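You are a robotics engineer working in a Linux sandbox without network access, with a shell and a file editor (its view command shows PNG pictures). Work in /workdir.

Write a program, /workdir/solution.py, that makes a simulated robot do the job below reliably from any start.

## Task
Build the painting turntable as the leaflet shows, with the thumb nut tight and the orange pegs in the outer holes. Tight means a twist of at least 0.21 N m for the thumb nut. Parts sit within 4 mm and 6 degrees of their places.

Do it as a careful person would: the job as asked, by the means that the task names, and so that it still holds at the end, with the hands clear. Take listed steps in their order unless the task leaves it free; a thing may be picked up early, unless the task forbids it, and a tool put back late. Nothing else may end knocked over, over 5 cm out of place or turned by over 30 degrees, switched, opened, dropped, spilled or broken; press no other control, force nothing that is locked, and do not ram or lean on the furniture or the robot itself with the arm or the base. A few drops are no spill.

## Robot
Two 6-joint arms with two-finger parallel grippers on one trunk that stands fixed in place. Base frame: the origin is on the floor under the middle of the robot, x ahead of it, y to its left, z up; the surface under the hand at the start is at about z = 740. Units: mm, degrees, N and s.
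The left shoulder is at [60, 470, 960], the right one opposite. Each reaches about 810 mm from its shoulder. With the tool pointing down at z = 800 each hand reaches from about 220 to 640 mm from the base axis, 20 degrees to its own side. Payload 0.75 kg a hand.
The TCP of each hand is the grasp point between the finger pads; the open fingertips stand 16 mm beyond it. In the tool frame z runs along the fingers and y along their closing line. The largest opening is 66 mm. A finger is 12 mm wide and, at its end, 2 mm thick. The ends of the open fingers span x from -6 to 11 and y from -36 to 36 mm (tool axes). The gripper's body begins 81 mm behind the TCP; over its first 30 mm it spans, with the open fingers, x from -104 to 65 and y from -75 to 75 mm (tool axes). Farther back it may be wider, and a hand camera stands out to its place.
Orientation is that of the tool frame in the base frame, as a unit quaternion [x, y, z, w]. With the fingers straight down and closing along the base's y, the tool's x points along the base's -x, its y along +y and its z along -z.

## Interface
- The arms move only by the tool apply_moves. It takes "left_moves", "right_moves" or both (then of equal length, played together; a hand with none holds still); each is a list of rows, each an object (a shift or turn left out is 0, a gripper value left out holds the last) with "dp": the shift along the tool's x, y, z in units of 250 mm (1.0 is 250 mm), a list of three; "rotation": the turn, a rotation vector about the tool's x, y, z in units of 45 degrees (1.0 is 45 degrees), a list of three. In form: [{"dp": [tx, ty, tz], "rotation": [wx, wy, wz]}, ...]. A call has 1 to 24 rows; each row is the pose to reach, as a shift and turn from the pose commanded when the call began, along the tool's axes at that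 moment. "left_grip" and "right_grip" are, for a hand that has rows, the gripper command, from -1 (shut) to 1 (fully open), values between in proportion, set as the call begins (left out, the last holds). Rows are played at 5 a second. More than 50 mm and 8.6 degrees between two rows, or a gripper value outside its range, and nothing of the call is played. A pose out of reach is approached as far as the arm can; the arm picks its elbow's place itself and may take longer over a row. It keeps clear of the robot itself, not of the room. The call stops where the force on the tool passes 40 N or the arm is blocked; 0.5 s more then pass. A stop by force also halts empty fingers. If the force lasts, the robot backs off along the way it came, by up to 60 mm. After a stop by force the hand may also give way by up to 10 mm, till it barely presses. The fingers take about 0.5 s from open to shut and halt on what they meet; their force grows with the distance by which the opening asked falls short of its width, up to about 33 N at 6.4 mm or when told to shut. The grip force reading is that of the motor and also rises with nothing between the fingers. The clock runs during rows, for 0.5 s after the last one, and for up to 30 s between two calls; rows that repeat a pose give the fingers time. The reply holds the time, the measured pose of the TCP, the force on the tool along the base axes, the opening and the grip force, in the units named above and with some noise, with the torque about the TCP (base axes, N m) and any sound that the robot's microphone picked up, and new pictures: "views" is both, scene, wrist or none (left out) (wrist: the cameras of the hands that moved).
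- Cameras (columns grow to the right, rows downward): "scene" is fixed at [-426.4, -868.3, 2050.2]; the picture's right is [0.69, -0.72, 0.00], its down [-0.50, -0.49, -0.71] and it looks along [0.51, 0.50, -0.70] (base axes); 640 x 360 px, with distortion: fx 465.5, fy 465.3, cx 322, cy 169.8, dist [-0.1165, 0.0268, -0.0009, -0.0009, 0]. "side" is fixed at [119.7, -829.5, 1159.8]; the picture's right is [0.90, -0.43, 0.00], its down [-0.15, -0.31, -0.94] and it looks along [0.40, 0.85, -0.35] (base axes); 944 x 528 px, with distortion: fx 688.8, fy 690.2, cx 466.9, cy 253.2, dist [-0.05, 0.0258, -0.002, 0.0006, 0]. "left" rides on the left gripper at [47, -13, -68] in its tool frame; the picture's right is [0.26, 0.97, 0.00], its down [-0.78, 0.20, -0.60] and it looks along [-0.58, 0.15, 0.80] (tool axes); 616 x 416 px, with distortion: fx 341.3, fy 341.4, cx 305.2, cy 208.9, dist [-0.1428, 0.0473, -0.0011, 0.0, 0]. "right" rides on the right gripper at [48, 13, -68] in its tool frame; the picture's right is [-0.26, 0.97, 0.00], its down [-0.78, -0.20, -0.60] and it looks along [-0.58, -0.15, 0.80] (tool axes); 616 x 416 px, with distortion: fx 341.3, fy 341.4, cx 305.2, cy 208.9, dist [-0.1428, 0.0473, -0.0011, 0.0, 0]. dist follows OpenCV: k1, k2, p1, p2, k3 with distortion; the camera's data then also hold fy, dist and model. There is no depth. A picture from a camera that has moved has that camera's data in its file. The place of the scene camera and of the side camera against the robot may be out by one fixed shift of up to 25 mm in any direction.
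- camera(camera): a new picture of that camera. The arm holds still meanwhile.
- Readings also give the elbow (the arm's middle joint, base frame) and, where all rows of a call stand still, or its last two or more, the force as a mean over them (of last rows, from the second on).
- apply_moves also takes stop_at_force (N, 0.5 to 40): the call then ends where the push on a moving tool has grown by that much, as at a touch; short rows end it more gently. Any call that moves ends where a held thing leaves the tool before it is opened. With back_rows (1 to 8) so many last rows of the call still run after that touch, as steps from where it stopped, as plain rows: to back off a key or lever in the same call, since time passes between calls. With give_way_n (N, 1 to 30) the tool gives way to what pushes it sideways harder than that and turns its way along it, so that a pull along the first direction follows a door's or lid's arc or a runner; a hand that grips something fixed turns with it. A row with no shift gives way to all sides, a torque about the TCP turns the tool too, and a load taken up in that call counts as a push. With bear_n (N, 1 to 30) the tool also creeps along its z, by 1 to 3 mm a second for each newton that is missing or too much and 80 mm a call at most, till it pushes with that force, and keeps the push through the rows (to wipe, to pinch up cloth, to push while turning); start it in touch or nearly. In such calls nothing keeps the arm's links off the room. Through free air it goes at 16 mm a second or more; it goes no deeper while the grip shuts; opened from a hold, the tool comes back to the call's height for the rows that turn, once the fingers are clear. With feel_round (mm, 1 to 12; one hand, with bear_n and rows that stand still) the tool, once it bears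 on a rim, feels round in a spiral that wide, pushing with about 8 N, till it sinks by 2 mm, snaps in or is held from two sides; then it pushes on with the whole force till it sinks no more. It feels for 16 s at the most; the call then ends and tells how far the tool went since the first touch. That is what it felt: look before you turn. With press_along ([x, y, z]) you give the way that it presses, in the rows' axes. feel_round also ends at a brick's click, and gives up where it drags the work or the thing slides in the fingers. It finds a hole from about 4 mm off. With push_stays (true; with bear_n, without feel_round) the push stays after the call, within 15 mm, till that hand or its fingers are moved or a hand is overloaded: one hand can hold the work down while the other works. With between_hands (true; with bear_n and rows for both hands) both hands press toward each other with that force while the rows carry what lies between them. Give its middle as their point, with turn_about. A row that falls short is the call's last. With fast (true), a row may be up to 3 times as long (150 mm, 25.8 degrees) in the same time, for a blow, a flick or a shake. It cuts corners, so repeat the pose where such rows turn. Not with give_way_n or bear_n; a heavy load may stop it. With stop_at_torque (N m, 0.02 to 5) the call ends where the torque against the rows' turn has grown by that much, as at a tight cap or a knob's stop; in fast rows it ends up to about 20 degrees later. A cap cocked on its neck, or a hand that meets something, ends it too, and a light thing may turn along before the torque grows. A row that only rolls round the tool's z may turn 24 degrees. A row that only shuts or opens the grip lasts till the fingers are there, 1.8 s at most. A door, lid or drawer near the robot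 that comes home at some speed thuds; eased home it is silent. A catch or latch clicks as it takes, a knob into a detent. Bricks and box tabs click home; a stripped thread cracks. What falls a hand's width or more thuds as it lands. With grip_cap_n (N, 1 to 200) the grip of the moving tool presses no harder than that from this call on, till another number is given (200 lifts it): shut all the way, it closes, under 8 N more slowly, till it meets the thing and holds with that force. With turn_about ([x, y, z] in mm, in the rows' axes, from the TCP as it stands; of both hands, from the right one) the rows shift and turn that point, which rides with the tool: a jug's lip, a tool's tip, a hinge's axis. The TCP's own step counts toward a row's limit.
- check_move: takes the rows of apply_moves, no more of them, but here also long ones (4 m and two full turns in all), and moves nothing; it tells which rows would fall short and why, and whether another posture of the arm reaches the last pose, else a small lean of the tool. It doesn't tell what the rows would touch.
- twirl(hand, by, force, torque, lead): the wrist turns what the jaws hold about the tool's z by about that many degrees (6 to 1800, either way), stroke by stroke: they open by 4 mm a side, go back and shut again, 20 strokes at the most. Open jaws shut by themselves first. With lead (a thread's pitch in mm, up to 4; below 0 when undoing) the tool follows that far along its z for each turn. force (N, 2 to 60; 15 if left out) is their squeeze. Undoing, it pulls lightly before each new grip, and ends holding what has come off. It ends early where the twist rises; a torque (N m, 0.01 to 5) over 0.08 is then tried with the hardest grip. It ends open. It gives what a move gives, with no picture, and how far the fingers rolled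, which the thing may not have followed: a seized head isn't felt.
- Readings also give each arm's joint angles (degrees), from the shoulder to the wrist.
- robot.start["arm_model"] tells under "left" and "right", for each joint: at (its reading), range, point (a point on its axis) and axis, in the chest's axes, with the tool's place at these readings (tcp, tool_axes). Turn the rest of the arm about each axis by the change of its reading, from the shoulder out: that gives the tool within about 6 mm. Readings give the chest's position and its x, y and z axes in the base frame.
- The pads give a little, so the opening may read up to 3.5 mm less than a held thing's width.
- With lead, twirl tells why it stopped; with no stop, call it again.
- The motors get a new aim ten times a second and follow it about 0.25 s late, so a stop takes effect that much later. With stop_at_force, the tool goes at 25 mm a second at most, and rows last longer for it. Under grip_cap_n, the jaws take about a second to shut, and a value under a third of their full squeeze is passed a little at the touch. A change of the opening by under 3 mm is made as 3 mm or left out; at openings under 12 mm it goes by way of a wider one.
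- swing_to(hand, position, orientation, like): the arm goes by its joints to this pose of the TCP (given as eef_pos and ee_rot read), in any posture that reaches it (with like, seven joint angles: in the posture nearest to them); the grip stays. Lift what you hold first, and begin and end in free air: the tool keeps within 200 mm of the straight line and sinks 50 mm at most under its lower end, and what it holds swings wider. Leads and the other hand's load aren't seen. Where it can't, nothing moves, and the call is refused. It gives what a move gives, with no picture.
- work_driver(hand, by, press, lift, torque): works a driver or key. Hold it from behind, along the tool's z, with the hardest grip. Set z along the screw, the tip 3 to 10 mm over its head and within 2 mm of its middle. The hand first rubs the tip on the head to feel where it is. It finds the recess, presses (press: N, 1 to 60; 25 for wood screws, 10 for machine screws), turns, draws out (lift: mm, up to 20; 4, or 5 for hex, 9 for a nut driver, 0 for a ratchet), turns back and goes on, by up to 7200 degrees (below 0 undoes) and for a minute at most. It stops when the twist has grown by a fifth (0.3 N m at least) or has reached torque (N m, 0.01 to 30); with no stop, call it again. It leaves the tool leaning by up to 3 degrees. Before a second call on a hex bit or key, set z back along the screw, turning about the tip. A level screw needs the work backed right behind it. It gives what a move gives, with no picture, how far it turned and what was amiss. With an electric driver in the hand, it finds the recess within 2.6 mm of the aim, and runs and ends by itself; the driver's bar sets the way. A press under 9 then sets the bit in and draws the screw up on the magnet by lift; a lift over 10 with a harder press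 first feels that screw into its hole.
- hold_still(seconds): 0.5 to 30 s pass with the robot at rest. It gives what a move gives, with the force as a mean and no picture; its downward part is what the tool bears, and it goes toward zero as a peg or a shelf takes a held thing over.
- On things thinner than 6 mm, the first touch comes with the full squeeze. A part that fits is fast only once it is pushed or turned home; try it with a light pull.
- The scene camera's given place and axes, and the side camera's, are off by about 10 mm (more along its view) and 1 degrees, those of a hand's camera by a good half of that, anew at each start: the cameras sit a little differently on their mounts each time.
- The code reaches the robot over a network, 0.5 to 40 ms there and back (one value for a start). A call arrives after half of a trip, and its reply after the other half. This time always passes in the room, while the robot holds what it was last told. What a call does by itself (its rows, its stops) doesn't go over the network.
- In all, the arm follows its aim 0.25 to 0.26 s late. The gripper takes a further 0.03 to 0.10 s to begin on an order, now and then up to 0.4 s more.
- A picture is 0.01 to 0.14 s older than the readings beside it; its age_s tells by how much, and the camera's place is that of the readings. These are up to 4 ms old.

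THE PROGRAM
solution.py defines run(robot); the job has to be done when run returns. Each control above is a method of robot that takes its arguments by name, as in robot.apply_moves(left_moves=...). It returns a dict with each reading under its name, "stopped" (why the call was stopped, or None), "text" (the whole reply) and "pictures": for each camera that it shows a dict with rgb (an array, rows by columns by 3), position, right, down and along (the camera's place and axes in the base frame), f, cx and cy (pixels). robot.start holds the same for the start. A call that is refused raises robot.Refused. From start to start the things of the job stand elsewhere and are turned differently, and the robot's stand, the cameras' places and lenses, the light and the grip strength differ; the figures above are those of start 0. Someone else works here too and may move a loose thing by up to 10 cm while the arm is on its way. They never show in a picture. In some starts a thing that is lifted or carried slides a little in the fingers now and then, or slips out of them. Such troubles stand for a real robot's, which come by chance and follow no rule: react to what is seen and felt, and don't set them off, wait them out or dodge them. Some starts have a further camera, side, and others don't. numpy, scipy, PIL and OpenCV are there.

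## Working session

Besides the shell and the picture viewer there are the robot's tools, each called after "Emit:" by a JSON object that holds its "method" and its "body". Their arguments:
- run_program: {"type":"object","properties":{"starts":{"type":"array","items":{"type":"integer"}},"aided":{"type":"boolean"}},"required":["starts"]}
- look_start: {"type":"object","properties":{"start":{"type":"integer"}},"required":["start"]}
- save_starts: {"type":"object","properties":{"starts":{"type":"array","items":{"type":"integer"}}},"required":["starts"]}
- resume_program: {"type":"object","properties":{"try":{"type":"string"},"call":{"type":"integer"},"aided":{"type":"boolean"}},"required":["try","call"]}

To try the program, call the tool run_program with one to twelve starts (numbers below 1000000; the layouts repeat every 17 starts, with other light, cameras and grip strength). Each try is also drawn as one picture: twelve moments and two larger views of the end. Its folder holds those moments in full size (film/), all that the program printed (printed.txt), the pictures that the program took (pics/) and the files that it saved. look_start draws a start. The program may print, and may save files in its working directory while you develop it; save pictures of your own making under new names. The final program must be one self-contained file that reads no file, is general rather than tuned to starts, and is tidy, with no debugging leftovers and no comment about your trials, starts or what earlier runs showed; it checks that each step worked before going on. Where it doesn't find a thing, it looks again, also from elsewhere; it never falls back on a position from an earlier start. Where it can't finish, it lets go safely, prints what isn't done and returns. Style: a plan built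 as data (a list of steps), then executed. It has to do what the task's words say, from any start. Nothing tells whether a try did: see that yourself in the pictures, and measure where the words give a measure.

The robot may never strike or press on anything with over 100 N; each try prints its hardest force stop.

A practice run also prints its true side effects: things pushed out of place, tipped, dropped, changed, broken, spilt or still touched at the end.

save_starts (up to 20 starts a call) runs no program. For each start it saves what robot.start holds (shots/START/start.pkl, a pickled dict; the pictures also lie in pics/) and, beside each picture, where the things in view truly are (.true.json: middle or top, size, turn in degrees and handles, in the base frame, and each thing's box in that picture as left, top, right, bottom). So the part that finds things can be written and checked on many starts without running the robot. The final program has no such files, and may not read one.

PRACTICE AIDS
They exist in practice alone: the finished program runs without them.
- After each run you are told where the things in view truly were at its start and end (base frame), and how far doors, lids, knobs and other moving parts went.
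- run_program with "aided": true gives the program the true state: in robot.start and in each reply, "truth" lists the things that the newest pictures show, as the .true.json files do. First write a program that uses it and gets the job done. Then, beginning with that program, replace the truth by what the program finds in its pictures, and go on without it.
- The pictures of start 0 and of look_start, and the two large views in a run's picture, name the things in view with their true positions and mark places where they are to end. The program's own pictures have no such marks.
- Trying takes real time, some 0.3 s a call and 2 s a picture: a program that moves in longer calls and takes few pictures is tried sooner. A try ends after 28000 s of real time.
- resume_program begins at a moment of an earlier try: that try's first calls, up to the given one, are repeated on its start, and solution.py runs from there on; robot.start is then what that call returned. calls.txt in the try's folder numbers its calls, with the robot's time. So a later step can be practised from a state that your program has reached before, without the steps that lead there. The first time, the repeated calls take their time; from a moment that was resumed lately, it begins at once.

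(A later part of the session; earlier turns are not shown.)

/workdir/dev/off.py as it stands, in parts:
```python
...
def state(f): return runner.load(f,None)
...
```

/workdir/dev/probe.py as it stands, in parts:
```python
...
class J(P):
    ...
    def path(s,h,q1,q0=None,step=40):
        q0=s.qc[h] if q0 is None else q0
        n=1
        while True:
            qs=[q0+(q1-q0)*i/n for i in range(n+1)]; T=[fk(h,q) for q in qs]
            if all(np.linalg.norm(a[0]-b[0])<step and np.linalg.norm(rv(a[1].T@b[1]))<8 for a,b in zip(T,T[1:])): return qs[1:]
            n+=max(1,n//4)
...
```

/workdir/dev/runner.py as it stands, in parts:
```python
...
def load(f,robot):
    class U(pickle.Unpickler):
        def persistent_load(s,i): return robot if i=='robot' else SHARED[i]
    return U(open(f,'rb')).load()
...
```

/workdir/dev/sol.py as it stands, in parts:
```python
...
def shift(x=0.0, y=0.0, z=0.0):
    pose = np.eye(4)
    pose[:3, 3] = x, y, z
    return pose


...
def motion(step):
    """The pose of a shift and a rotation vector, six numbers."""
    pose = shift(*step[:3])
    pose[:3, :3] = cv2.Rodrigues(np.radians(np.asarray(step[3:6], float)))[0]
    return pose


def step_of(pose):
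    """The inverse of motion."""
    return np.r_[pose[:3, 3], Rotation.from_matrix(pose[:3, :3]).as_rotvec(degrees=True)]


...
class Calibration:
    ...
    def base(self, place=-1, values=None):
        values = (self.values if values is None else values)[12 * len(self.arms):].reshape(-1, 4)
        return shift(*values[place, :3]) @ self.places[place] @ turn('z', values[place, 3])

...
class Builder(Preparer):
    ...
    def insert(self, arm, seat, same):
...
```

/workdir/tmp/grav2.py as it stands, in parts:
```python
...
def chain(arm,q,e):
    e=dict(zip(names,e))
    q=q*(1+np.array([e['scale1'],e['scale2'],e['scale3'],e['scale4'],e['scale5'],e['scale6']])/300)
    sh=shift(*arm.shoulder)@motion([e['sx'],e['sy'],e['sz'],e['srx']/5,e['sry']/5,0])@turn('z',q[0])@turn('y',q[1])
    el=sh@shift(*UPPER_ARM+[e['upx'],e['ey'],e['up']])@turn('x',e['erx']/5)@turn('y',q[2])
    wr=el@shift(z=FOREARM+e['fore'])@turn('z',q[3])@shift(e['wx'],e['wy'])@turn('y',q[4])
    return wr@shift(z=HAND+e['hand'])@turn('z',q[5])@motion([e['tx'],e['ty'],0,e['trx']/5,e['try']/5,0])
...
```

```bash
cd /workdir; cat src/i_fitting.py src/j_plan.py
```

```text
# ---------------------------------------------------------------- building

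TRIES = 5
HELD_YAW = 104.0
HOPS = [(*(0.8 * np.sqrt(n) * np.array([np.cos(2.4 * n), np.sin(2.4 * n)])), 0) for n in range(10)]
SEATED = [1.5, 1.5, 2.0, 2.0, 2.0, 3.0]
SNUG, TIGHT = 0.07, 0.27    # N m beyond the twist of the freely running nut


@dataclass(eq=False)
class Seat:
    """Where a part belongs."""
    part: Shape
    pose: np.ndarray   # in the axes of the base or, for what the hub carries, of the hub
    mouth: float       # how far above its place it begins to enter
    tilts: tuple = TILTS
    give: float = 0.0  # how far the seat sinks under a light push

    @property
    def on_hub(self):
        return self.part in TURNING[1:]


class Builder(Preparer):
    """Fits the parts."""

    watch = None          # while the right camera watches the left hand: the correction of its pose
    offset = np.eye(4)    # how far the present seat seems out of its place to the hand above it

    def posts_of(self, seat):
        point = put(self.bench.base.pose, at(seat.pose))
        return sorted(self.bench.fitted(POST), key=lambda post: norm(at(post.pose) - point))[:2]

    def place_of(self, seat):
        frame = self.bench.fitted(HUB)[0] if seat.on_hub else self.bench.base
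        place = frame.pose @ seat.pose
        if seat.part is HUB:
            place = shift(*at(place)) @ turn('z', HELD_YAW)
        if seat.part is PANEL:
            a, b = [put(inv(place) @ post.pose, UP * POST_HEIGHT) * (1, 1, 0) for post in self.posts_of(seat)]
            place = place @ shift(*(a + b) / 2) @ turn('z', wrap(bearing_of(b - a), 180))
        return place

    def fetch(self, arm, seat):
        """Takes a part for a seat, by way of a free spot if need be."""
        things = [thing for thing in self.bench.loose(seat.part) if thing.pose[2, 2] * seat.pose[2, 2] > -0.5]
        if not things:
            raise Trouble('no %s is found' % seat.part.name)
        thing = min(things, key=lambda thing: norm(at(thing.pose) - arm.shoulder))
        task = [self.place_of(seat) @ same for same in thing.kind.alike], seat.tilts, seat.mouth + 22
        if self.choose_grasp(arm, thing, *task) is None:
            spots = [spot for spot in self.free_places(arm, thing)[::2]
                     if self.choose_grasp(arm, Thing(thing.shape, spot), *task)]
            self.move_aside(arm, thing, spots)
        self.take(arm, thing, *task)

    def look_at_work(self, arm):
        """Measures where the base stands and how the hub is turned."""
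        base, standing = self.bench.base, self.bench.standing()
        frame, others = joined(standing), self.bench.solids(*standing)
        arm.grip(WIDEST)
        for distance, half in ((230, 10), (350, 110)):
            for view in self.views_of(arm, put(base.pose, UP * 30), distance):
                picture = self.look_from(arm, view)
                poses = [shift(x, y) @ frame.pose @ turn('z', yaw) for yaw in spread((half - 10) / 5, 10)
                         for x, y in itertools.product(spread(half - 10, 34), repeat=2)]
                pose, _ = seek(frame.shape, poses, [picture], grid(x=(18, 3), y=(18, 3), rz=(5, 1.3)), 3.0, others)
                fit = refine([(picture, frame.shape)], pose, [4, 4, 1, 0.01, 0.01, 2], others, reach=4.0)
                note('  work', fit, 'was', base.pose)  # dbg
                snap('work', picture, [(frame.shape, fit.pose)], others)  # dbg
                if fit.good(0.6, 0.25):
                    self.bench.move_base(shift(*fit.pose[:2, 3], at(base.pose)[2]) @ turn('z', yaw_of(fit.pose)))
                    if not self.bench.turning() or self.see_cross(picture, 44, self.bench.solids(*self.bench.turning())):
                        return
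        raise Trouble('the base and what it carries are not seen')

    def offset_of(self, things, picture, others, place, offset=np.eye(4), half=4.0):
        """How far things that are known to stand fast seem shifted in a picture, near a place."""
        host, pivot = joined(things), shift(*at(place))
        pose = offset @ host.pose
        if half:
            pose, _ = seek(host.shape, [pose], [picture], grid(x=(half, 1), y=(half, 1)), 1.0, others)
        fit = refine([(picture, host.shape)], pose, [1.5, 1.5, 0.6, 0.2, 0.2, 0.4], others, pivot, 2.0)
        note('  host', things[0].shape.name, fit, 'change', step_of(inv(pivot) @ fit.pose @ inv(host.pose) @ pivot))  # dbg
        snap('host ' + things[0].shape.name, picture, [(host.shape, fit.pose)], others)  # dbg
        if half and fit.seen > 0.05 and fit.match < 0.4:
            raise Trouble('the base is not where it was')
        return fit.pose @ inv(host.pose) if fit.good(0.45, 0.04, 0.2) else offset

    def see_host(self, arm, seat, picture):
        """Measures what the load goes onto; returns how far the seat seems out of its place."""
        standing, turning = self.bench.standing(), self.bench.turning()
        offset = self.offset_of(standing, picture, self.hiding(arm, *standing), self.place_of(seat))
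        if seat.on_hub and self.bench.fitted(CROSS_ARM):
            others = self.hiding(arm, *turning)
            self.see_cross(picture, 8, others, offset)
            offset = self.offset_of(turning, picture, others, self.place_of(seat), offset, 0.0)
        return offset

    def check_load(self, arm, picture):
        """Measures the load in the arm's own picture and, while the other watches, in that one's too."""
        pictures = [picture]
        if self.watch is not None:
            pictures.append(self.other(arm).look())
            pictures[1].pose = self.offset @ self.watch @ pictures[1].pose
        self.see_load(arm, pictures)

    def line_up(self, arm, seat, same):
        """Measures the load and its seat; returns the pose that the load must get."""
        picture = arm.look()
        self.offset = self.see_host(arm, seat, picture)
        self.check_load(arm, picture)
        return self.offset @ self.place_of(seat) @ same

    def height(self, arm, place):
        """How far the load is above its place."""
        feet = arm.load.thing.kind.feet
        return (put(arm.pose @ arm.load.pose, feet) - put(place, feet))[:, 2].max()

    def enter(self, arm, seat, place):
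        """Leads the load into the mouth of its seat."""
        tool, feet = place @ inv(arm.load.pose), put(arm.load.pose, KINDS[seat.part].feet)
        arm.settle(lifted(tool, seat.mouth + 6), 0.5, feet)
        start = self.height(arm, place)
        note('  above', arm.miss(tool, feet).round(1).tolist())  # dbg
        arm.sink(tool, np.linspace(start, seat.mouth - 8, 5))
        if self.height(arm, place) > seat.mouth - 5 and arm.force[2] < 6:
            arm.sink(tool, np.linspace(seat.mouth - 8, seat.mouth - 12, 3))
        self.check_load(arm, arm.look())
        note('  entered to', self.height(arm, place), 'of', seat.mouth, inv(place) @ arm.pose @ arm.load.pose, arm.force)  # dbg
        return self.height(arm, place) < seat.mouth - 4.5

    def lower(self, arm, seat, place):
        """Pushes the load down until it goes no further; tells whether it is then home."""
        tool, aim = place @ inv(arm.load.pose), self.height(arm, place)
        arm.steer(lifted(tool, aim - 3))
        aim -= 3
        while aim > -10 and self.height(arm, place) < aim + 6:
            step = np.clip(aim / 2, 4, 18)
            arm.sink(tool, np.linspace(aim, aim - step, 4))
            aim -= step
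        self.check_load(arm, arm.look())
        left = self.height(arm, place)
        note('  lowered to', left, 'aim', aim, inv(place) @ arm.pose @ arm.load.pose, arm.force)  # dbg
        arm.sink(tool, np.linspace(aim, left - 1, 3))
        return left < 2.5 - seat.give

    def insert(self, arm, seat, same):
        self.travel(arm, lifted(self.place_of(seat) @ same @ inv(arm.load.pose), seat.mouth + 20))
        if seat.part is PANEL:
            self.start_watch(arm, self.place_of(seat))
        for hop in HOPS:
            place = shift(*hop) @ self.line_up(arm, seat, same)
            if self.enter(arm, seat, place) and self.lower(arm, seat, place):
                return
            self.rise(arm, seat.mouth + 22 - self.height(arm, place))
        raise Trouble('the %s does not go in' % seat.part.name)

    def seems_seated(self, thing, picture):
        if thing in self.bench.turning():
            self.see_cross(picture, 8, self.bench.solids(*self.bench.turning()))
        others = self.bench.solids(thing)
        pose, _ = seek(thing.shape, [thing.pose], [picture], grid(x=(3, 1), y=(3, 1)), 1.0, others)
        fit = refine([(picture, thing.shape)], pose, SEATED, others, reach=1.5)
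        off = step_of(inv(thing.pose) @ fit.pose)
        note('fitted', thing.shape.name, fit, 'off', off.round(1))  # dbg
        snap('fitted ' + thing.shape.name, picture, [(thing.shape, fit.pose)], others)  # dbg
        return fit.sure(0.1) and np.abs(off[1:3]).max() < 3.5 and norm(off[3:5]) < 5

    def check_seated(self, arm, thing):
        """Looks at a part that has been let go, from further sides if it does not seem right."""
        if not self.seems_seated(thing, arm.look()):
            views = self.views_of(arm, thing.middle, 190)
            if not any(self.seems_seated(thing, self.look_from(arm, pose)) for pose in views):
                self.lose(thing)

    def fit(self, seat):
        kind = KINDS[seat.part]
        arm = self.use(kind.side)
        self.look_at_work(arm)
        if seat.part is PANEL:
            self.look_at_posts(arm, self.posts_of(seat))
        self.fetch(arm, seat)
        thing = arm.load.thing
        place, opening = self.best_place(arm, [self.place_of(seat) @ same for same in kind.alike], seat.mouth + 22)
        self.insert(arm, seat, inv(self.place_of(seat)) @ place)
        self.watch = None
        self.let_go(arm, opening)
        thing.pose, thing.fitted = self.place_of(seat), True
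        self.check_seated(arm, thing)

    # -- the panels

    def start_watch(self, holder, place):
        """A hand's camera sees little of the panel that it holds, so the other one watches."""
        arm, frame = self.other(holder), joined(self.bench.standing())
        arm.grip(WIDEST)
        azimuths = sorted(range(30, 136, 5), key=lambda azimuth: abs(wrap(azimuth - 90 - yaw_of(place), 180)))
        views = (view_pose(arm, at(place) + UP * 195, azimuth, slant, distance, 0)
                 for azimuth in azimuths for distance, slant in ((260, 62), (290, 62), (270, 55)))
        pose = next((pose for pose in views if at(pose)[0] > 250 and self.suits(arm, pose)), None)
        if pose is None:
            raise Trouble('there is no view of the panel')
        picture, others = self.look_from(arm, pose), self.hiding(holder, *self.bench.standing())
        fit = refine([(picture, frame.shape)], frame.pose, [2, 2, 2, 0.4, 0.4, 0.4], others, place, 2.5)
        note('  watch', pose, fit, step_of(inv(place) @ fit.pose @ inv(frame.pose) @ place))  # dbg
        snap('watch', picture, [(frame.shape, fit.pose)], others)  # dbg
        self.watch = frame.pose @ inv(fit.pose) if fit.good(seen=0.1) else np.eye(4)

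    def look_at_posts(self, arm, posts):
        """Measures how the posts lean in their sockets."""
        for post in posts:
            top = put(post.pose, UP * POST_HEIGHT)
            picture, others = self.look_from(arm, next(self.views_of(arm, top, 160))), self.bench.solids(post)
            base = self.bench.base
            picture.pose = inv(self.offset_of([base], picture, self.bench.solids(base), post.pose)) @ picture.pose
            pose, _ = seek(POST, [post.pose], [picture], grid(rx=(3, 0.5), ry=(3, 0.5)), 0.8, others, post.pose)
            fit = refine([(picture, POST)], pose, [0.4, 0.4, 0.5, 2, 2, 2], others, pose, 1.5)
            note('  post', fit, 'top', put(inv(self.bench.base.pose) @ fit.pose, UP * POST_HEIGHT).round(1))  # dbg
            snap('post', picture, [(POST, fit.pose)], others)  # dbg
            if fit.good():
                post.pose = fit.pose

    # -- the cross and its nut

    def see_cross(self, picture, swing, others, offset=np.eye(4)):
        """Measures how the hub is turned, with all that it carries."""
        cross, axis = joined(self.bench.turning()), offset @ self.bench.base.pose
        cross.pose = offset @ cross.pose
        turned = [axis @ turn('z', angle) @ inv(axis) @ cross.pose for angle in spread(swing, 4)]
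        pose, _ = seek(cross.shape, turned, [picture], grid(rz=(2, 0.7), x=(2, 1), y=(2, 1)), 1.0, others, axis)
        fit = refine([(picture, cross.shape)], pose, [1, 1, 1, 0.3, 0.3, 3], others, axis, 1.5)
        note('  cross', fit, 'spin', wrap(yaw_of(fit.pose) - yaw_of(cross.pose)))  # dbg
        snap('cross', picture, [(cross.shape, fit.pose)], others)  # dbg
        if fit.good(0.5, 0.05):
            self.bench.spin(wrap(yaw_of(fit.pose) - yaw_of(cross.pose)))
        return fit.good(0.5, 0.05)

    def turn_cross(self, yaw, within):
        """Turns the cross until one of its arms points this way."""
        arm, upper, axis = self.use('right'), self.bench.fitted(CROSS_ARM)[-1], self.bench.base.pose
        for _ in range(4):
            self.look_at_work(arm)
            angle = wrap(yaw - yaw_of(upper.pose), 90)
            if abs(angle) < within:
                return
            swings = [axis @ turn('z', share * angle) @ inv(axis) for share in np.linspace(0, 1, 5)]
            grasp = self.choose_grasp(arm, upper, [swings[-1] @ upper.pose @ same for same in CROSS_ARMS.alike])
            tool = lifted(grasp.tool, 3)
            arm.grip(grasp.opening)
            self.travel(arm, lifted(tool, 45))
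            arm.settle(lifted(tool, 25), 1.0)
            arm.peck(tool, 15)
            arm.grip(0)
            for swing in swings[1:]:
                arm.steer(swing @ tool, 0.3)
            self.bench.spin(angle)
            self.let_go(arm, grasp.opening)
        raise Trouble('the cross does not turn')

    def square_cross(self):
        self.turn_cross(yaw_of(self.bench.base.pose), 2.0)

    def hold_cross(self):
        """The left hand takes the end of a cross arm, so that the hub cannot turn."""
        self.turn_cross(HELD_YAW, 4.0)
        arm, hub = self.use('left'), self.bench.fitted(HUB)[0]
        end = hub.pose @ turn('z', 90 * round((HELD_YAW - yaw_of(hub.pose)) / 90)) @ shift(z=HUB_BODY)
        tool = end @ hold_at(shift(74, 0, 0), 60)
        arm.grip(44)
        self.travel(arm, lifted(tool, 47))
        arm.settle(lifted(tool, 24), 1.0)
        arm.peck(tool, 16)
        arm.grip(0)
        note('  holds', arm.width, arm.joints)  # dbg
        if abs(arm.width - CROSS_ARMS.width) > 4:
            self.let_go(arm, 44)
            raise Trouble('the left hand has missed the cross')
        self.stay(arm)

    def free_cross(self):
        self.park(self.arms['right'])
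        self.dismiss(self.arms['left'])
        self.let_go(self.arms['left'], 44)

    def stroke_start(self, arm, tools):
        """Of these poses, the one from which the wrist has half a turn clear of the left hand."""
        return min(tools, key=lambda tool: abs(arm.joints_for(tool, slack=200)[5] + 125))

    def start_nut(self, seat):
        """Sets the nut on the stud and turns it until a light pull does not lift it."""
        arm = self.use('right')
        self.fetch(arm, seat)
        nut, place = arm.load.thing, self.place_of(seat)
        same = inv(place) @ self.stroke_start(arm, [place @ same @ inv(arm.load.pose) for same in NUTS.alike]) @ arm.load.pose
        for hop in HOPS:
            self.travel(arm, lifted(self.place_of(seat) @ same @ inv(arm.load.pose), seat.mouth + 20))
            tool, feet = shift(*hop) @ self.line_up(arm, seat, same) @ inv(arm.load.pose), at(arm.load.pose)
            arm.settle(lifted(tool, seat.mouth + 7), 0.5, feet)
            arm.sink(tool, np.linspace(arm.miss(tool, feet)[2], seat.mouth - 5, 5))
            note('  nut rests', arm.miss(tool, feet))  # dbg
            arm.roll(180)
            before = arm.pose
            arm.steer(before, force=UP * 8)
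            rise = arm.miss(before)[2]
            note('  nut pulled', rise, arm.force)  # dbg
            arm.steer(before)
            if rise < 5.5:
                self.let_go(arm, 44)
                nut.pose, nut.fitted = self.place_of(seat), True
                return
            self.rise(arm, 20)
        raise Trouble('the nut does not take the thread')

    def tighten_nut(self):
        arm, nut = self.use('right'), self.bench.fitted(NUT)[0]
        tool = self.stroke_start(arm, [nut.pose @ same @ hold_at(shift(-2.4, 0, 8), 0) for same in NUTS.alike])
        running = [0.07]
        for _ in range(20):
            arm.grip(44)
            self.travel(arm, lifted(tool, 22))
            arm.peck(tool, 8, learn=0.5)
            arm.grip(0)
            if abs(arm.width - NUTS.width) > 4:
                raise Trouble('the nut is not on the stud')
            friction, turned, twists = np.median(running), 10.0, [0.0]
            twists.append(arm.roll(turned) - friction)
            while turned < 179 and np.mean(twists[-2:]) < TIGHT:
                angle = min(180 - turned, 34 if max(twists[-2:]) < SNUG else 5)
                twists.append(arm.roll(angle) - friction)
                note('      . roll', angle, twists[-1], arm.width, arm.joints[5], arm.force, arm.reply['left_eef_pos'], arm.reply['left_force'])  # dbg
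                turned += angle
            note('  stroke', turned, friction, np.round(twists[1:], 2), arm.width, arm.miss(tool, UP * 16).round(1))  # dbg
            running += [twist + friction for twist in twists[1:] if twist < SNUG]
            arm.roll(arm.joints[5] - arm.command[5])
            arm.grip(44)
            self.rise(arm, 22)
            if np.mean(twists[-2:]) >= TIGHT:
                return
        raise Trouble('the nut does not get tight')

    # -- checking the whole, and troubles

    def inspect(self):
        """Looks the finished turntable over."""
        self.square_cross()
        arm = self.use('right')
        unseen = [thing for shape in (NUT, PEG, POST, PANEL) for thing in self.bench.fitted(shape)]
        for distance in (300, 240):
            for pose in self.views_of(arm, put(self.bench.base.pose, UP * 50), distance):
                picture = self.look_from(arm, pose)
                unseen = [thing for thing in unseen if not self.seems_seated(thing, picture)]
                if not unseen:
                    return
        raise Trouble('not seen in place: ' + ', '.join(thing.shape.name for thing in unseen))

    def free_hand(self, arm):
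        """Backs off and sets down what the hand still holds."""
        if arm.load:
            arm.grip(0)
            if arm.width < 0.5 * arm.load.width:
                self.bench.things.remove(arm.load.thing)
                arm.load = None
        if not arm.load:
            arm.grip(arm.width + 14)
        self.rise(arm, arm.free_height - at(arm.pose)[2])
        if arm.load:
            thing = arm.load.thing
            self.park(self.other(arm))
            self.see_load(arm, [arm.look()])
            self.set_down(arm, [thing.pose @ same for same in PANELS.alike] if thing.shape is PANEL
                          else self.free_places(arm, thing))

    def recover(self):
        self.watch = None
        for arm in self.arms.values():
            if not arm.station:
                self.free_hand(arm)
        for side in self.arms:
            if self.bench.loose(RACK) and self.missing(side):
                self.survey(self.use(side))

    def carry_out(self, step):
        """Tries a step until it has worked; False if it never does."""
        name, action, *details = step
        for attempt in range(TRIES):
            try:
                if attempt:
                    self.recover()
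                action(self, *details)
                return True
            except (Trouble, self.robot.Refused) as trouble:
                print('Trouble in the step "%s": %s' % (name, trouble))
                note('TROUBLE', name, trouble, __import__('traceback').format_exc(limit=-4))  # dbg
        return False

    def stand_clear(self):
        for arm in self.arms.values():
            self.dismiss(arm)
        for action, arm in itertools.product((self.free_hand, self.park), self.arms.values()):
            try:
                action(arm)
            except (Trouble, self.robot.Refused) as trouble:
                print('The %s hand is not clear: %s' % (arm.side, trouble))


# ---------------------------------------------------------------- the plan

SOCKET_DEPTH = 16.0
POST_TILTS = (0, -12, 12, -24, -36, -46)
CROSS_TOP = HUB_BODY + ARM_HEIGHT
STUD = HUB_HEIGHT - HUB_BODY
PLAN = [
    ('calibrate the hands', Builder.calibrate),
    ('find the parts', Builder.find_parts),
    ('clear the way of the base', Builder.clear_way),
    ('draw the base nearer', Builder.draw_base),
    ('measure the base', Builder.measure_base),
    ('fit the bearing', Builder.fit, Seat(BEARING, shift(), PIN_HEIGHT)),
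    ('fit the hub', Builder.fit,
     Seat(HUB, shift(z=BEARING_HEIGHT), PIN_HEIGHT - BEARING_HEIGHT)),
    ('fit the lower cross arm', Builder.fit, Seat(CROSS_ARM, shift(z=HUB_BODY), STUD)),
    ('fit the upper cross arm', Builder.fit, Seat(CROSS_ARM, shift(z=HUB_BODY) @ turn('z', 90) @ FLIPPED, STUD - 6)),
    ('hold the cross', Builder.hold_cross),
    ('start the thumb nut', Builder.start_nut, Seat(NUT, shift(z=CROSS_TOP), STUD - ARM_HEIGHT, (0,))),
    ('tighten the thumb nut', Builder.tighten_nut),
    ('let go of the cross', Builder.free_cross),
    *[('fit peg %d' % number, Builder.fit, Seat(PEG, yaw @ shift(OUTER_HOLE, 0, CROSS_TOP - PEG_PIN), PEG_PIN, give=2.5))
      for number, yaw in enumerate(turns(360, 90), 1)],
    ('square the cross with the base', Builder.square_cross),
    *[('fit post %d' % number, Builder.fit, Seat(POST, shift(x * SOCKETS, y * SOCKETS, -SOCKET_DEPTH), SOCKET_DEPTH, POST_TILTS))
      for number, (x, y) in enumerate([(1, -1), (-1, -1), (1, 1), (-1, 1)], 1)],
    *[('fit panel %d' % number, Builder.fit,
       Seat(PANEL, turn('z', yaw) @ shift(0, -SOCKETS), POST_HEIGHT - SOCKET_DEPTH, TILTS[:7]))
      for number, yaw in enumerate([0, 90, 270, 180], 1)],
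    ('look the turntable over', Builder.inspect),
]


def run(robot):
    builder = Builder(robot)
    done = len(list(itertools.takewhile(builder.carry_out, PLAN)))
    builder.stand_clear()
    if done < len(PLAN):
        print('Not done: ' + '; '.join(step[0] for step in PLAN[done:]))
    else:
        print('The turntable is built.')
```

```bash
cd /workdir; cat build.py dev/hooks.py dev/runner.py dev/lg.sh tmp/ed.py dev/off.py; cat tmp/grav2.py
```

```text
import glob,sys,re
src=''.join(open(f).read() for f in sorted(glob.glob('/workdir/src/[a-z]_*.py')))
open('/workdir/dev/sol.py','w').write(src+'\n\n'+open('/workdir/dev/hooks.py').read())
clean=''.join(l for l in src.splitlines(True) if not l.rstrip().endswith('# dbg'))
open('/workdir/dev/final.py','w').write(clean)
if 'final' in sys.argv: open('/workdir/solution.py','w').write(clean)
import os as _os, time as _time
np.set_printoptions(suppress=True,precision=2,linewidth=200)
LOG=[None]; CALLS=[0]; SHOTS=[0]
def _fmt(x):
    if isinstance(x,Fit): return '[%s m%.2f s%.2f t%.2f]'%(_fmt(x.pose),x.match,x.seen,x.tint)
    if isinstance(x,np.ndarray) and x.shape==(4,4): return '(%.1f %.1f %.1f y%.1f l%.1f)'%(*at(x),yaw_of(x),lean_of(x))
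    if isinstance(x,(float,np.floating)): return '%.2f'%x
    return str(x)
def note(*a):
    if LOG[0]: LOG[0].write('%4d '%CALLS[0]+' '.join(map(_fmt,a))+'\n'); LOG[0].flush()
def trace(arm,pose,learn,force):
    e=arm.miss(pose); r=pose[:3,:3]@step_of(inv(pose)@arm.pose)[3:]
    note('      .',arm.side[0],'z%.1f'%at(pose)[2],'e',e.round(1),'r',r.round(1),'dq',(arm.joints-arm.goal).round(2),'tr',(arm.command-arm.joints).round(1),'F',arm.force.round(0),'' if learn else 'hold',np.array(force).round(0) if np.any(force) else '')
def snap(name,p,items,others=None):
    if not LOG[0]: return
    im=cv2.resize((255*(p.rgb[...,::-1]/255.)**.7).astype('u1'),None,fx=2,fy=2,interpolation=cv2.INTER_CUBIC)
    for (shape,pose),col in zip(items,[(0,0,255),(255,255,0),(255,0,255)]*5):
        si=Sight(p,shape,pose,NO_SOLIDS if others is None else others)
        for u in p.project(put(pose,si.edges[:,:3])):
            u=u*2+.5; cv2.circle(im,(int(u[0]*16),int(u[1]*16)),20,col,-1,cv2.LINE_AA,4)
    cv2.putText(im,'%d %s'%(CALLS[0],name),(5,25),0,.9,(0,255,255),2)
    _os.makedirs('snaps',exist_ok=True); cv2.imwrite('snaps/%04d_%s.jpg'%(CALLS[0],name.replace(' ','_')),im)
    import copy,pickle as _pk
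    q=copy.copy(p); q.arm=copy.copy(p.arm); q.arm.robot=None; q.arm.reply=None; q.arm.load=None
    _pk.dump((q,[(sh.name,po) for sh,po in items],others),open('snaps/%04d_%s.pkl'%(CALLS[0],name.replace(' ','_')),'wb'))
import os
os.environ.setdefault('OMP_NUM_THREADS','1'); os.environ.setdefault('OPENBLAS_NUM_THREADS','1')
import sys,pickle,time,json,traceback,io
import sol
from sol import *
cv2.setNumThreads(1)
class Proxy:
    def __init__(s,robot): s.r=robot; s.start=robot.start; s.Refused=robot.Refused
    def __getattr__(s,name):
        f=getattr(s.r,name)
        def g(**k):
            sol.CALLS[0]+=1; r=f(**k)
            t=r.get('text','')
            for l in t.splitlines():
                if any(w in l.lower() for w in ('sound','heard','stopped','reach','slid','left the')): note('!!',l[:200])
            return r
        return g
SHARED={'shape:'+s.name:s for s in list(KINDS)+[BASE,LEAFLET,RACK,STAND,hand_shape(22)]}
class P(pickle.Pickler):
    def persistent_id(s,o):
        if isinstance(o,Proxy): return 'robot'
        if isinstance(o,Shape) and o.name!='hand': return 'shape:'+o.name
def load(f,robot):
    class U(pickle.Unpickler):
        def persistent_load(s,i): return robot if i=='robot' else SHARED[i]
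    return U(open(f,'rb')).load()
def save(b,f):
    for a in b.arms.values(): a.reply={k:v for k,v in a.reply.items() if k!='pictures'}
    P(open(f,'wb')).dump(b)
def run(robot):
    cfg=json.load(open('/workdir/dev/cfg.json')); robot=Proxy(robot); sol.LOG[0]=open('log.txt','w'); t0=time.time()
    first=0
    if cfg.get('state'):
        b=load(cfg['state'],robot); first,sol.CALLS[0]=map(int,os.path.basename(cfg['state'])[:-4].split('_')[1:])
        first=cfg.get('first',first)
        for a in b.arms.values(): a.__dict__.setdefault('station',None); a.__dict__.setdefault('free_height',740)
        for t in cfg.get('do',[]): exec(t,dict(vars(sol),b=b))
    else: b=Builder(robot)
    if cfg.get('script'):
        exec(open(cfg['script']).read(),dict(vars(sol),b=b,robot=robot,save=save)); return
    sol.TRIES=cfg.get('tries',sol.TRIES)
    for i in range(first,min(len(PLAN),cfg.get('last',99))):
        note('=== step',i,PLAN[i][0],'wall %.0f cpu %.0f'%(time.time()-t0,time.process_time()))
        try:
            if not b.carry_out(PLAN[i]): print('failed in step',i); b.stand_clear(); return
        except Exception: note(traceback.format_exc()); print('crashed in step',i,traceback.format_exc()[-400:]); return
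        save(b,'state_%d_%d.pkl'%(i+1,sol.CALLS[0]))
    if not cfg.get('last'): b.stand_clear()
    print('done wall %.0f cpu %.0f calls %d'%(time.time()-t0,time.process_time(),sol.CALLS[0]))
#!/bin/bash
# usage: lg.sh rundir [from-step] [to-step]
grep -v '      \. \|travel\| lag \|^  File\|^    [a-z~^]\|^$\|  base \| drag ' /workdir/runs/$1/log.txt | sed -n "/step ${2:-[0-9]*} /,/step ${3:-99} /p" | cut -c1-${W:-190}
A,B,C,D,E,F,G,H,I=['/workdir/src/'+n+'.py' for n in 'a_geometry b_arm c_shapes d_picture e_calibration f_finding g_handling h_building i_fitting'.split()]
J='/workdir/src/j_plan.py'
def sub(p,a,b,n=1):
    s=open(p).read(); assert s.count(a)>=1,(p,a); assert n==0 or s.count(a)==1,('many',p,a); open(p,'w').write(s.replace(a,b))
def cut(p,a,z,new):
    s=open(p).read(); i=s.index(a); j=s.index(z,i+1) if z else len(s); open(p,'w').write(s[:i]+new+s[j:])
import os
os.environ.setdefault('OMP_NUM_THREADS','1'); os.environ.setdefault('OPENBLAS_NUM_THREADS','1')
import sys; sys.path.insert(0,'/workdir/dev')
from dbg import *
import runner,sol
sol.LOG[0]=None
def state(f): return runner.load(f,None)
def snapload(f):
    p,items,others=pickle.load(open(f,'rb')); return p,[(SHAPES[n],po) for n,po in items],others
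def rect(p,pose,half=(20,20),s=15,grid=5,g=.5):
    xs=(np.arange(2*half[0]*s)+.5)/s-half[0]; ys=half[1]-(np.arange(2*half[1]*s)+.5)/s
    pts=np.dstack(np.meshgrid(xs,ys,[0.])); u=p.project(put(pose,pts)).astype('f4')
    im=cv2.remap(bgr(p,g),u[...,0],u[...,1],cv2.INTER_CUBIC)
    for x in np.arange(-200,200,grid):
        for y in np.arange(-200,200,grid):
            c=(int((x+half[0])*s),int((half[1]-y)*s))
            cv2.circle(im,c,2 if (x or y) else 4,(0,255,255) if (x%10 or y%10) else (255,0,255),-1)
    return im
import sys; sys.path.insert(0,'/workdir/dev')
from off import *
import glob
from scipy.optimize import least_squares
names='sx sy sz srx sry up upx fore hand tx ty trx try ey erx wx wy scale2 scale3 scale5 scale1 scale4 scale6 f'.split()
def chain(arm,q,e):
    e=dict(zip(names,e))
    q=q*(1+np.array([e['scale1'],e['scale2'],e['scale3'],e['scale4'],e['scale5'],e['scale6']])/300)
    sh=shift(*arm.shoulder)@motion([e['sx'],e['sy'],e['sz'],e['srx']/5,e['sry']/5,0])@turn('z',q[0])@turn('y',q[1])
    el=sh@shift(*UPPER_ARM+[e['upx'],e['ey'],e['up']])@turn('x',e['erx']/5)@turn('y',q[2])
    wr=el@shift(z=FOREARM+e['fore'])@turn('z',q[3])@shift(e['wx'],e['wy'])@turn('y',q[4])
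    return wr@shift(z=HAND+e['hand'])@turn('z',q[5])@motion([e['tx'],e['ty'],0,e['trx']/5,e['try']/5,0])
for f in sorted(glob.glob('/workdir/runs/045*/state_5_*.pkl')):
    b=state(f); c=b.calibration; n=len(c.values); S=list(c.sightings.values())
    print(f)
    m=len(names)
    def res(v):
        out=[]
        for (i,q,place,seen,w) in S:
            own=v[12*i:12*i+12]; cam=c.given[i]@motion(own[6:])
            if place is not None:
                cam=inv(c.base(place,v[:n]))@chain(c.arms[i],q+own[:6],v[n+m*i:n+m*i+m])@cam
            out.append(w@step_of(seen@cam))
        return np.r_[np.ravel(out),v[:n]/c.doubts,v[n:]/3]
    v0=np.r_[c.values,np.zeros(2*m)]; r0=res(v0)
    J=np.stack([(res(v0+.01*e)-r0)/.01 for e in np.eye(len(v0))],1)
    def fit(sel):
        idx=list(range(n))+[n+m*i+names.index(s) for s in sel for i in (0,1)]
        d=np.linalg.lstsq(J[:,idx],-r0,rcond=None)[0]; return ((r0+J[:,idx]@d)**2).sum(),d[n:]
    print('base',fit([])[0].round(1))
    chosen=[]
    for k in range(4):
        rs=sorted([(fit(chosen+[s])[0],s) for s in names if s not in chosen]); 
        print('  ',[(round(a),s) for a,s in rs[:5]]); chosen.append(rs[0][1])
    print('  ',chosen,fit(chosen)[1].round(1),'all',fit(names)[0].round(1))
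```

```bash
cd /workdir; python3 - <<'E'
import pickle
s=pickle.load(open('shots/17/start.pkl','rb')) if __import__('os').path.exists('shots/17/start.pkl') else None
print(s['arm_model']['left'])
E
sed -e "s/^names='sx/names='urz sx/" -e "s/@turn('y',q\[1\])/@turn('y',q[1])@turn('z',e['urz']\/3)/" tmp/grav2.py > tmp/grav3.py; time python3 tmp/grav3.py
```

```text
/workdir/runs/045_start10/state_5_145.pkl
base 86.8
   [(61, 'tx'), (75, 'hand'), (79, 'srx'), (80, 'trx'), (80, 'sry')]
   [(53, 'trx'), (54, 'sry'), (54, 'srx'), (56, 'up'), (57, 'scale2')]
   [(45, 'sry'), (46, 'srx'), (48, 'up'), (49, 'scale2'), (50, 'sz')]
   [(38, 'srx'), (41, 'sy'), (42, 'up'), (42, 'scale2'), (43, 'sz')]
   ['tx', 'trx', 'sry', 'srx'] [ 0.8  0.7 -1.2  1.7  0.7  0.7  0.2  1.1] all 23.3
/workdir/runs/045_start11/state_5_189.pkl
base 177.9
   [(111, 'sry'), (142, 'tx'), (143, 'sy'), (147, 'srx'), (165, 'up')]
   [(75, 'tx'), (79, 'sy'), (100, 'scale3'), (101, 'scale5'), (102, 'fore')]
   [(44, 'sy'), (62, 'fore'), (63, 'scale3'), (64, 'up'), (68, 'scale5')]
   [(39, 'trx'), (41, 'srx'), (42, 'up'), (42, 'try'), (42, 'scale4')]
   ['sry', 'tx', 'sy', 'trx'] [ 2.  -1.1  0.9  0.9 -2.   2.  -1.   1.4] all 25.1
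/workdir/runs/045_start12/state_5_190.pkl
base 150.3
   [(97, 'sry'), (100, 'srx'), (122, 'tx'), (134, 'wy'), (139, 'hand')]
   [(70, 'tx'), (83, 'srx'), (88, 'wy'), (88, 'hand'), (91, 'trx')]
   [(61, 'srx'), (63, 'trx'), (66, 'scale4'), (66, 'up'), (66, 'wy')]
   [(53, 'trx'), (56, 'up'), (57, 'wy'), (59, 'hand'), (59, 'upx')]
   ['sry', 'tx', 'srx', 'trx'] [ 1.3 -0.9  0.7  0.8 -0.1  1.4 -1.7  1.4] all 34.6
/workdir/runs/045_start13/state_5_139.pkl
base 157.7
   [(71, 'sry'), (120, 'srx'), (135, 'tx'), (139, 'ey'), (140, 'wy')]
   [(44, 'tx'), (64, 'hand'), (66, 'wy'), (68, 'trx'), (69, 'scale5')]
   [(40, 'trx'), (40, 'up'), (42, 'upx'), (42, 'wy'), (42, 'scale5')]
   [(36, 'up'), (37, 'sy'), (38, 'wy'), (38, 'upx'), (38, 'scale5')]
   ['sry', 'tx', 'trx', 'up'] [ 0.2  2.7  0.9  0.9 -0.6  1.3 -0.6 -0.7] all 26.0
/workdir/runs/045_start14/state_5_167.pkl
base 175.4
   [(112, 'sy'), (149, 'fore'), (150, 'scale3'), (151, 'tx'), (151, 'up')]
   [(91, 'tx'), (101, 'hand'), (106, 'trx'), (107, 'up'), (107, 'scale5')]
   [(83, 'up'), (84, 'trx'), (86, 'upx'), (87, 'srx'), (88, 'sry')]
   [(77, 'trx'), (80, 'sry'), (80, 'srx'), (81, 'wy'), (81, 'erx')]
   ['sy', 'tx', 'up', 'trx'] [-2.2  2.2  0.6  0.8 -0.8 -0.9 -1.2  1.4] all 45.3
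/workdir/runs/045_start15/state_5_142.pkl
base 128.2
   [(89, 'sry'), (95, 'tx'), (104, 'srx'), (107, 'hand'), (117, 'wy')]
   [(59, 'tx'), (72, 'hand'), (81, 'trx'), (82, 'sy'), (84, 'ey')]
   [(49, 'trx'), (52, 'sy'), (54, 'ey'), (55, 'hand'), (56, 'scale1')]
   [(45, 'sy'), (46, 'ey'), (47, 'hand'), (47, 'srx'), (47, 'scale1')]
   ['sry', 'tx', 'trx', 'sy'] [ 1.2 -1.2  0.8  0.9 -1.4  1.4  0.7 -0.8] all 34.2
/workdir/runs/045_start16/state_5_145.pkl
base 267.7
   [(86, 'sry'), (179, 'wy'), (180, 'srx'), (210, 'tx'), (229, 'ey')]
   [(42, 'tx'), (74, 'wy'), (76, 'hand'), (82, 'trx'), (82, 'scale1')]
   [(36, 'trx'), (38, 'wy'), (39, 'up'), (40, 'upx'), (40, 'try')]
   [(33, 'wy'), (33, 'up'), (35, 'upx'), (35, 'try'), (35, 'scale2')]
   ['sry', 'tx', 'trx', 'wy'] [-3.5 -1.3  0.9  1.  -1.3  1.1  0.5 -0.1] all 22.7
/workdir/runs/045_start18/state_5_145.pkl
base 256.0
   [(152, 'sy'), (163, 'srx'), (177, 'ey'), (185, 'sry'), (209, 'fore')]
   [(83, 'srx'), (114, 'sry'), (116, 'tx'), (125, 'wy'), (129, 'ey')]
   [(62, 'tx'), (72, 'hand'), (77, 'trx'), (80, 'wy'), (80, 'scale5')]
   [(55, 'trx'), (58, 'up'), (59, 'upx'), (59, 'sry'), (59, 'ey')]
   ['sy', 'srx', 'tx', 'trx'] [ 2.9 -3.  -1.1  2.4  0.7  0.7 -1.2  1.4] all 41.3
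/workdir/runs/045_start19/state_5_165.pkl
base 100.6
   [(71, 'tx'), (84, 'srx'), (85, 'sy'), (88, 'hand'), (90, 'wy')]
   [(54, 'sy'), (60, 'srx'), (63, 'scale2'), (63, 'fore'), (64, 'ey')]
   [(47, 'srx'), (50, 'trx'), (51, 'up'), (51, 'scale4'), (51, 'scale5')]
   [(42, 'trx'), (42, 'sry'), (43, 'up'), (44, 'sz'), (45, 'upx')]
   ['tx', 'sy', 'srx', 'trx'] [ 0.8  0.8  1.1 -1.1 -0.8  0.6 -1.   1.4] all 25.4
/workdir/runs/045_start7/state_5_229.pkl
base 138.1
   [(102, 'tx'), (109, 'srx'), (118, 'hand'), (122, 'sz'), (127, 'scale2')]
   [(83, 'srx'), (84, 'sz'), (89, 'sy'), (93, 'scale2'), (93, 'scale3')]
   [(68, 'sz'), (74, 'sy'), (76, 'trx'), (76, 'up'), (77, 'hand')]
   [(61, 'sy'), (61, 'trx'), (65, 'scale4'), (65, 'hand'), (66, 'wy')]
   ['tx', 'srx', 'sz', 'sy'] [ 0.7  0.9  0.1  1.1  0.8 -2.   0.9 -0.9] all 45.2
/workdir/runs/045_start8/state_5_249.pkl
base 194.1
   [(106, 'sry'), (157, 'wy'), (164, 'srx'), (169, 'tx'), (179, 'scale5')]
   [(79, 'sy'), (86, 'tx'), (92, 'scale5'), (94, 'scale3'), (96, 'up')]
   [(56, 'tx'), (69, 'hand'), (72, 'scale5'), (73, 'trx'), (74, 'wy')]
   [(49, 'trx'), (50, 'up'), (52, 'scale5'), (53, 'upx'), (54, 'srx')]
   ['sry', 'sy', 'tx', 'trx'] [-1.2 -2.8 -2.1  2.1  0.9  0.6 -1.4  1.4] all 29.4
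/workdir/runs/045_start9/state_5_167.pkl
base 192.5
   [(122, 'sy'), (144, 'srx'), (149, 'tx'), (155, 'ey'), (159, 'sry')]
   [(77, 'tx'), (90, 'srx'), (106, 'wy'), (107, 'sry'), (109, 'hand')]
   [(56, 'srx'), (66, 'sry'), (71, 'wy'), (71, 'trx'), (72, 'ey')]
   [(48, 'trx'), (50, 'sry'), (52, 'up'), (54, 'upx'), (54, 'erx')]
   ['sy', 'tx', 'srx', 'trx'] [ 2.4 -2.4  0.9  0.9 -1.2  1.2 -1.3  1.7] all 30.1Traceback (most recent call last):
  File "<stdin>", line 3, in <module>
TypeError: 'NoneType' object is not subscriptable

real	0m12.354s
user	0m12.168s
sys	0m0.104s
```

```bash
cd /workdir; cat > tmp/grav4.py <<'E'
import sys; sys.path.insert(0,'/workdir/dev')
from off import *
import glob
from scipy.optimize import least_squares
for f in sorted(glob.glob('/workdir/runs/045*/state_5_*.pkl')):
    b=state(f); c=b.calibration; n=len(c.values); S=list(c.sightings.values())
    m=12
    doubt=np.tile([1.5,2.5,1.0,.4,.4,1e-3, 3,3,3,1,1,1],2)
    def res(v):
        out=[]
        for (i,q,place,seen,w) in S:
            own=v[12*i:12*i+12]; cam=c.given[i]@motion(own[6:]); e=v[n+m*i:n+m*i+m]; a=c.arms[i]
            if place is not None:
                cam=inv(c.base(place,v[:n]))@shift(*a.shoulder)@motion(e[:6])@shift(*-a.shoulder)@a.chain(q+own[:6])[-1]@cam
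            else: cam=inv(shift(z=16)@motion(e[6:])@shift(z=-16))@cam
            out.append(w@step_of(seen@cam))
        return np.r_[np.ravel(out),v[:n]/c.doubts,v[n:]/doubt]
    v0=np.r_[c.values,np.zeros(2*m)]; r0=res(v0)
    J=np.stack([(res(v0+.01*e)-r0)/.01 for e in np.eye(len(v0))],1)
    d=np.linalg.lstsq(J,-r0,rcond=None)[0]
    cov=inv(J.T@J)
    print(f[14:27],round(((r0+J@d)**2).sum()),d[n:n+5].round(1),d[n+6:n+12].round(1),'|',d[n+12:n+17].round(1),d[n+18:].round(1))
print(np.sqrt(np.diag(cov))[n:].round(2))
E
python3 tmp/grav4.py
```

```text
045_start10/s 30 [ 0.   0.5  0.3 -0.   0.2] [ 0.8  0.3  0.  -0.2  0.1  0.1] | [-0.  -0.6 -0.3  0.2  0.2] [0.7 0.  0.4 0.3 0.2 0.1]
045_start11/s 34 [-0.1 -2.  -0.   0.1  0.3] [ 0.9  0.1  0.3 -0.2  0.2 -0.3] | [ 0.1  2.  -0.  -0.1 -0.3] [ 1.  -0.  -0.1  0.3  0.1 -0.1]
045_start12/s 50 [ 0.2 -0.1 -0.1 -0.   0.3] [ 0.6  0.2  0.4 -0.3  0.  -0.1] | [-0.2  0.1  0.2  0.3 -0.2] [0.8 0.2 0.2 0.3 0.2 0.1]
045_start13/s 34 [-0.1 -0.6  0.2 -0.   0. ] [ 0.8  0.2  0.2 -0.2  0.1 -0.2] | [ 0.1  0.6 -0.3 -0.1  0.5] [0.9 0.1 0.2 0.3 0.1 0.1]
045_start14/s 77 [ 0.2 -2.5  0.1  0.   0. ] [ 0.6  0.3  0.2 -0.2  0.1 -0.3] | [-0.3  2.5  0.4 -0.   0.1] [ 0.8  0.1  0.4  0.3  0.1 -0.1]
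045_start15/s 37 [ 0.   0.6 -0.1 -0.1  0.3] [ 0.8  0.1  0.2 -0.3  0.2  0.1] | [-0.1 -0.7  0.1  0.1 -0.2] [0.9 0.1 0.3 0.4 0.1 0.4]
045_start16/s 34 [ 0.  -0.   0.2 -0.1 -0.7] [ 1.   0.2  0.  -0.3  0.1  0. ] | [-0.   0.  -0.2 -0.  -0.3] [1.1 0.1 0.  0.3 0.2 0.1]
045_start18/s 50 [ 0.1  2.7  0.1 -0.2 -0. ] [ 0.8  0.3 -0.  -0.2  0.2 -0.1] | [-0.1 -2.8 -0.   0.4 -0.1] [0.7 0.1 0.4 0.3 0.1 0.4]
045_start19/s 33 [-0.   1.1  0.5 -0.2  0. ] [ 0.7  0.   0.2 -0.3  0.1 -0.5] | [ 0.  -1.2 -0.6  0.2  0.2] [0.8 0.1 0.1 0.3 0.1 0.2]
045_start7/st 55 [ 0.2  0.7  0.9  0.  -0. ] [ 0.6  0.2  0.2 -0.2 -0.  -0.1] | [-0.2 -0.8 -1.2  0.3  0.1] [0.9 0.1 0.2 0.3 0.1 0.4]
045_start8/st 44 [ 0.  -2.1 -0.2  0.1 -0.3] [ 1.   0.2 -0.2 -0.3  0.  -0.1] | [ 0.   2.1  0.3 -0.  -0.6] [ 0.6  0.2  0.4  0.3  0.2 -0.4]
045_start9/st 39 [-0.   2.4 -0.3 -0.4  0.2] [ 0.8  0.2  0.2 -0.3  0.   0. ] | [ 0.  -2.4  0.3  0.2 -0.1] [1.  0.1 0.2 0.4 0.1 0. ]
[1.49 1.8  0.75 0.1  0.08 0.   0.27 0.25 0.47 0.22 0.22 0.61 1.49 1.8  0.74 0.08 0.07 0.   0.24 0.21 0.41 0.15 0.14 0.61]
```

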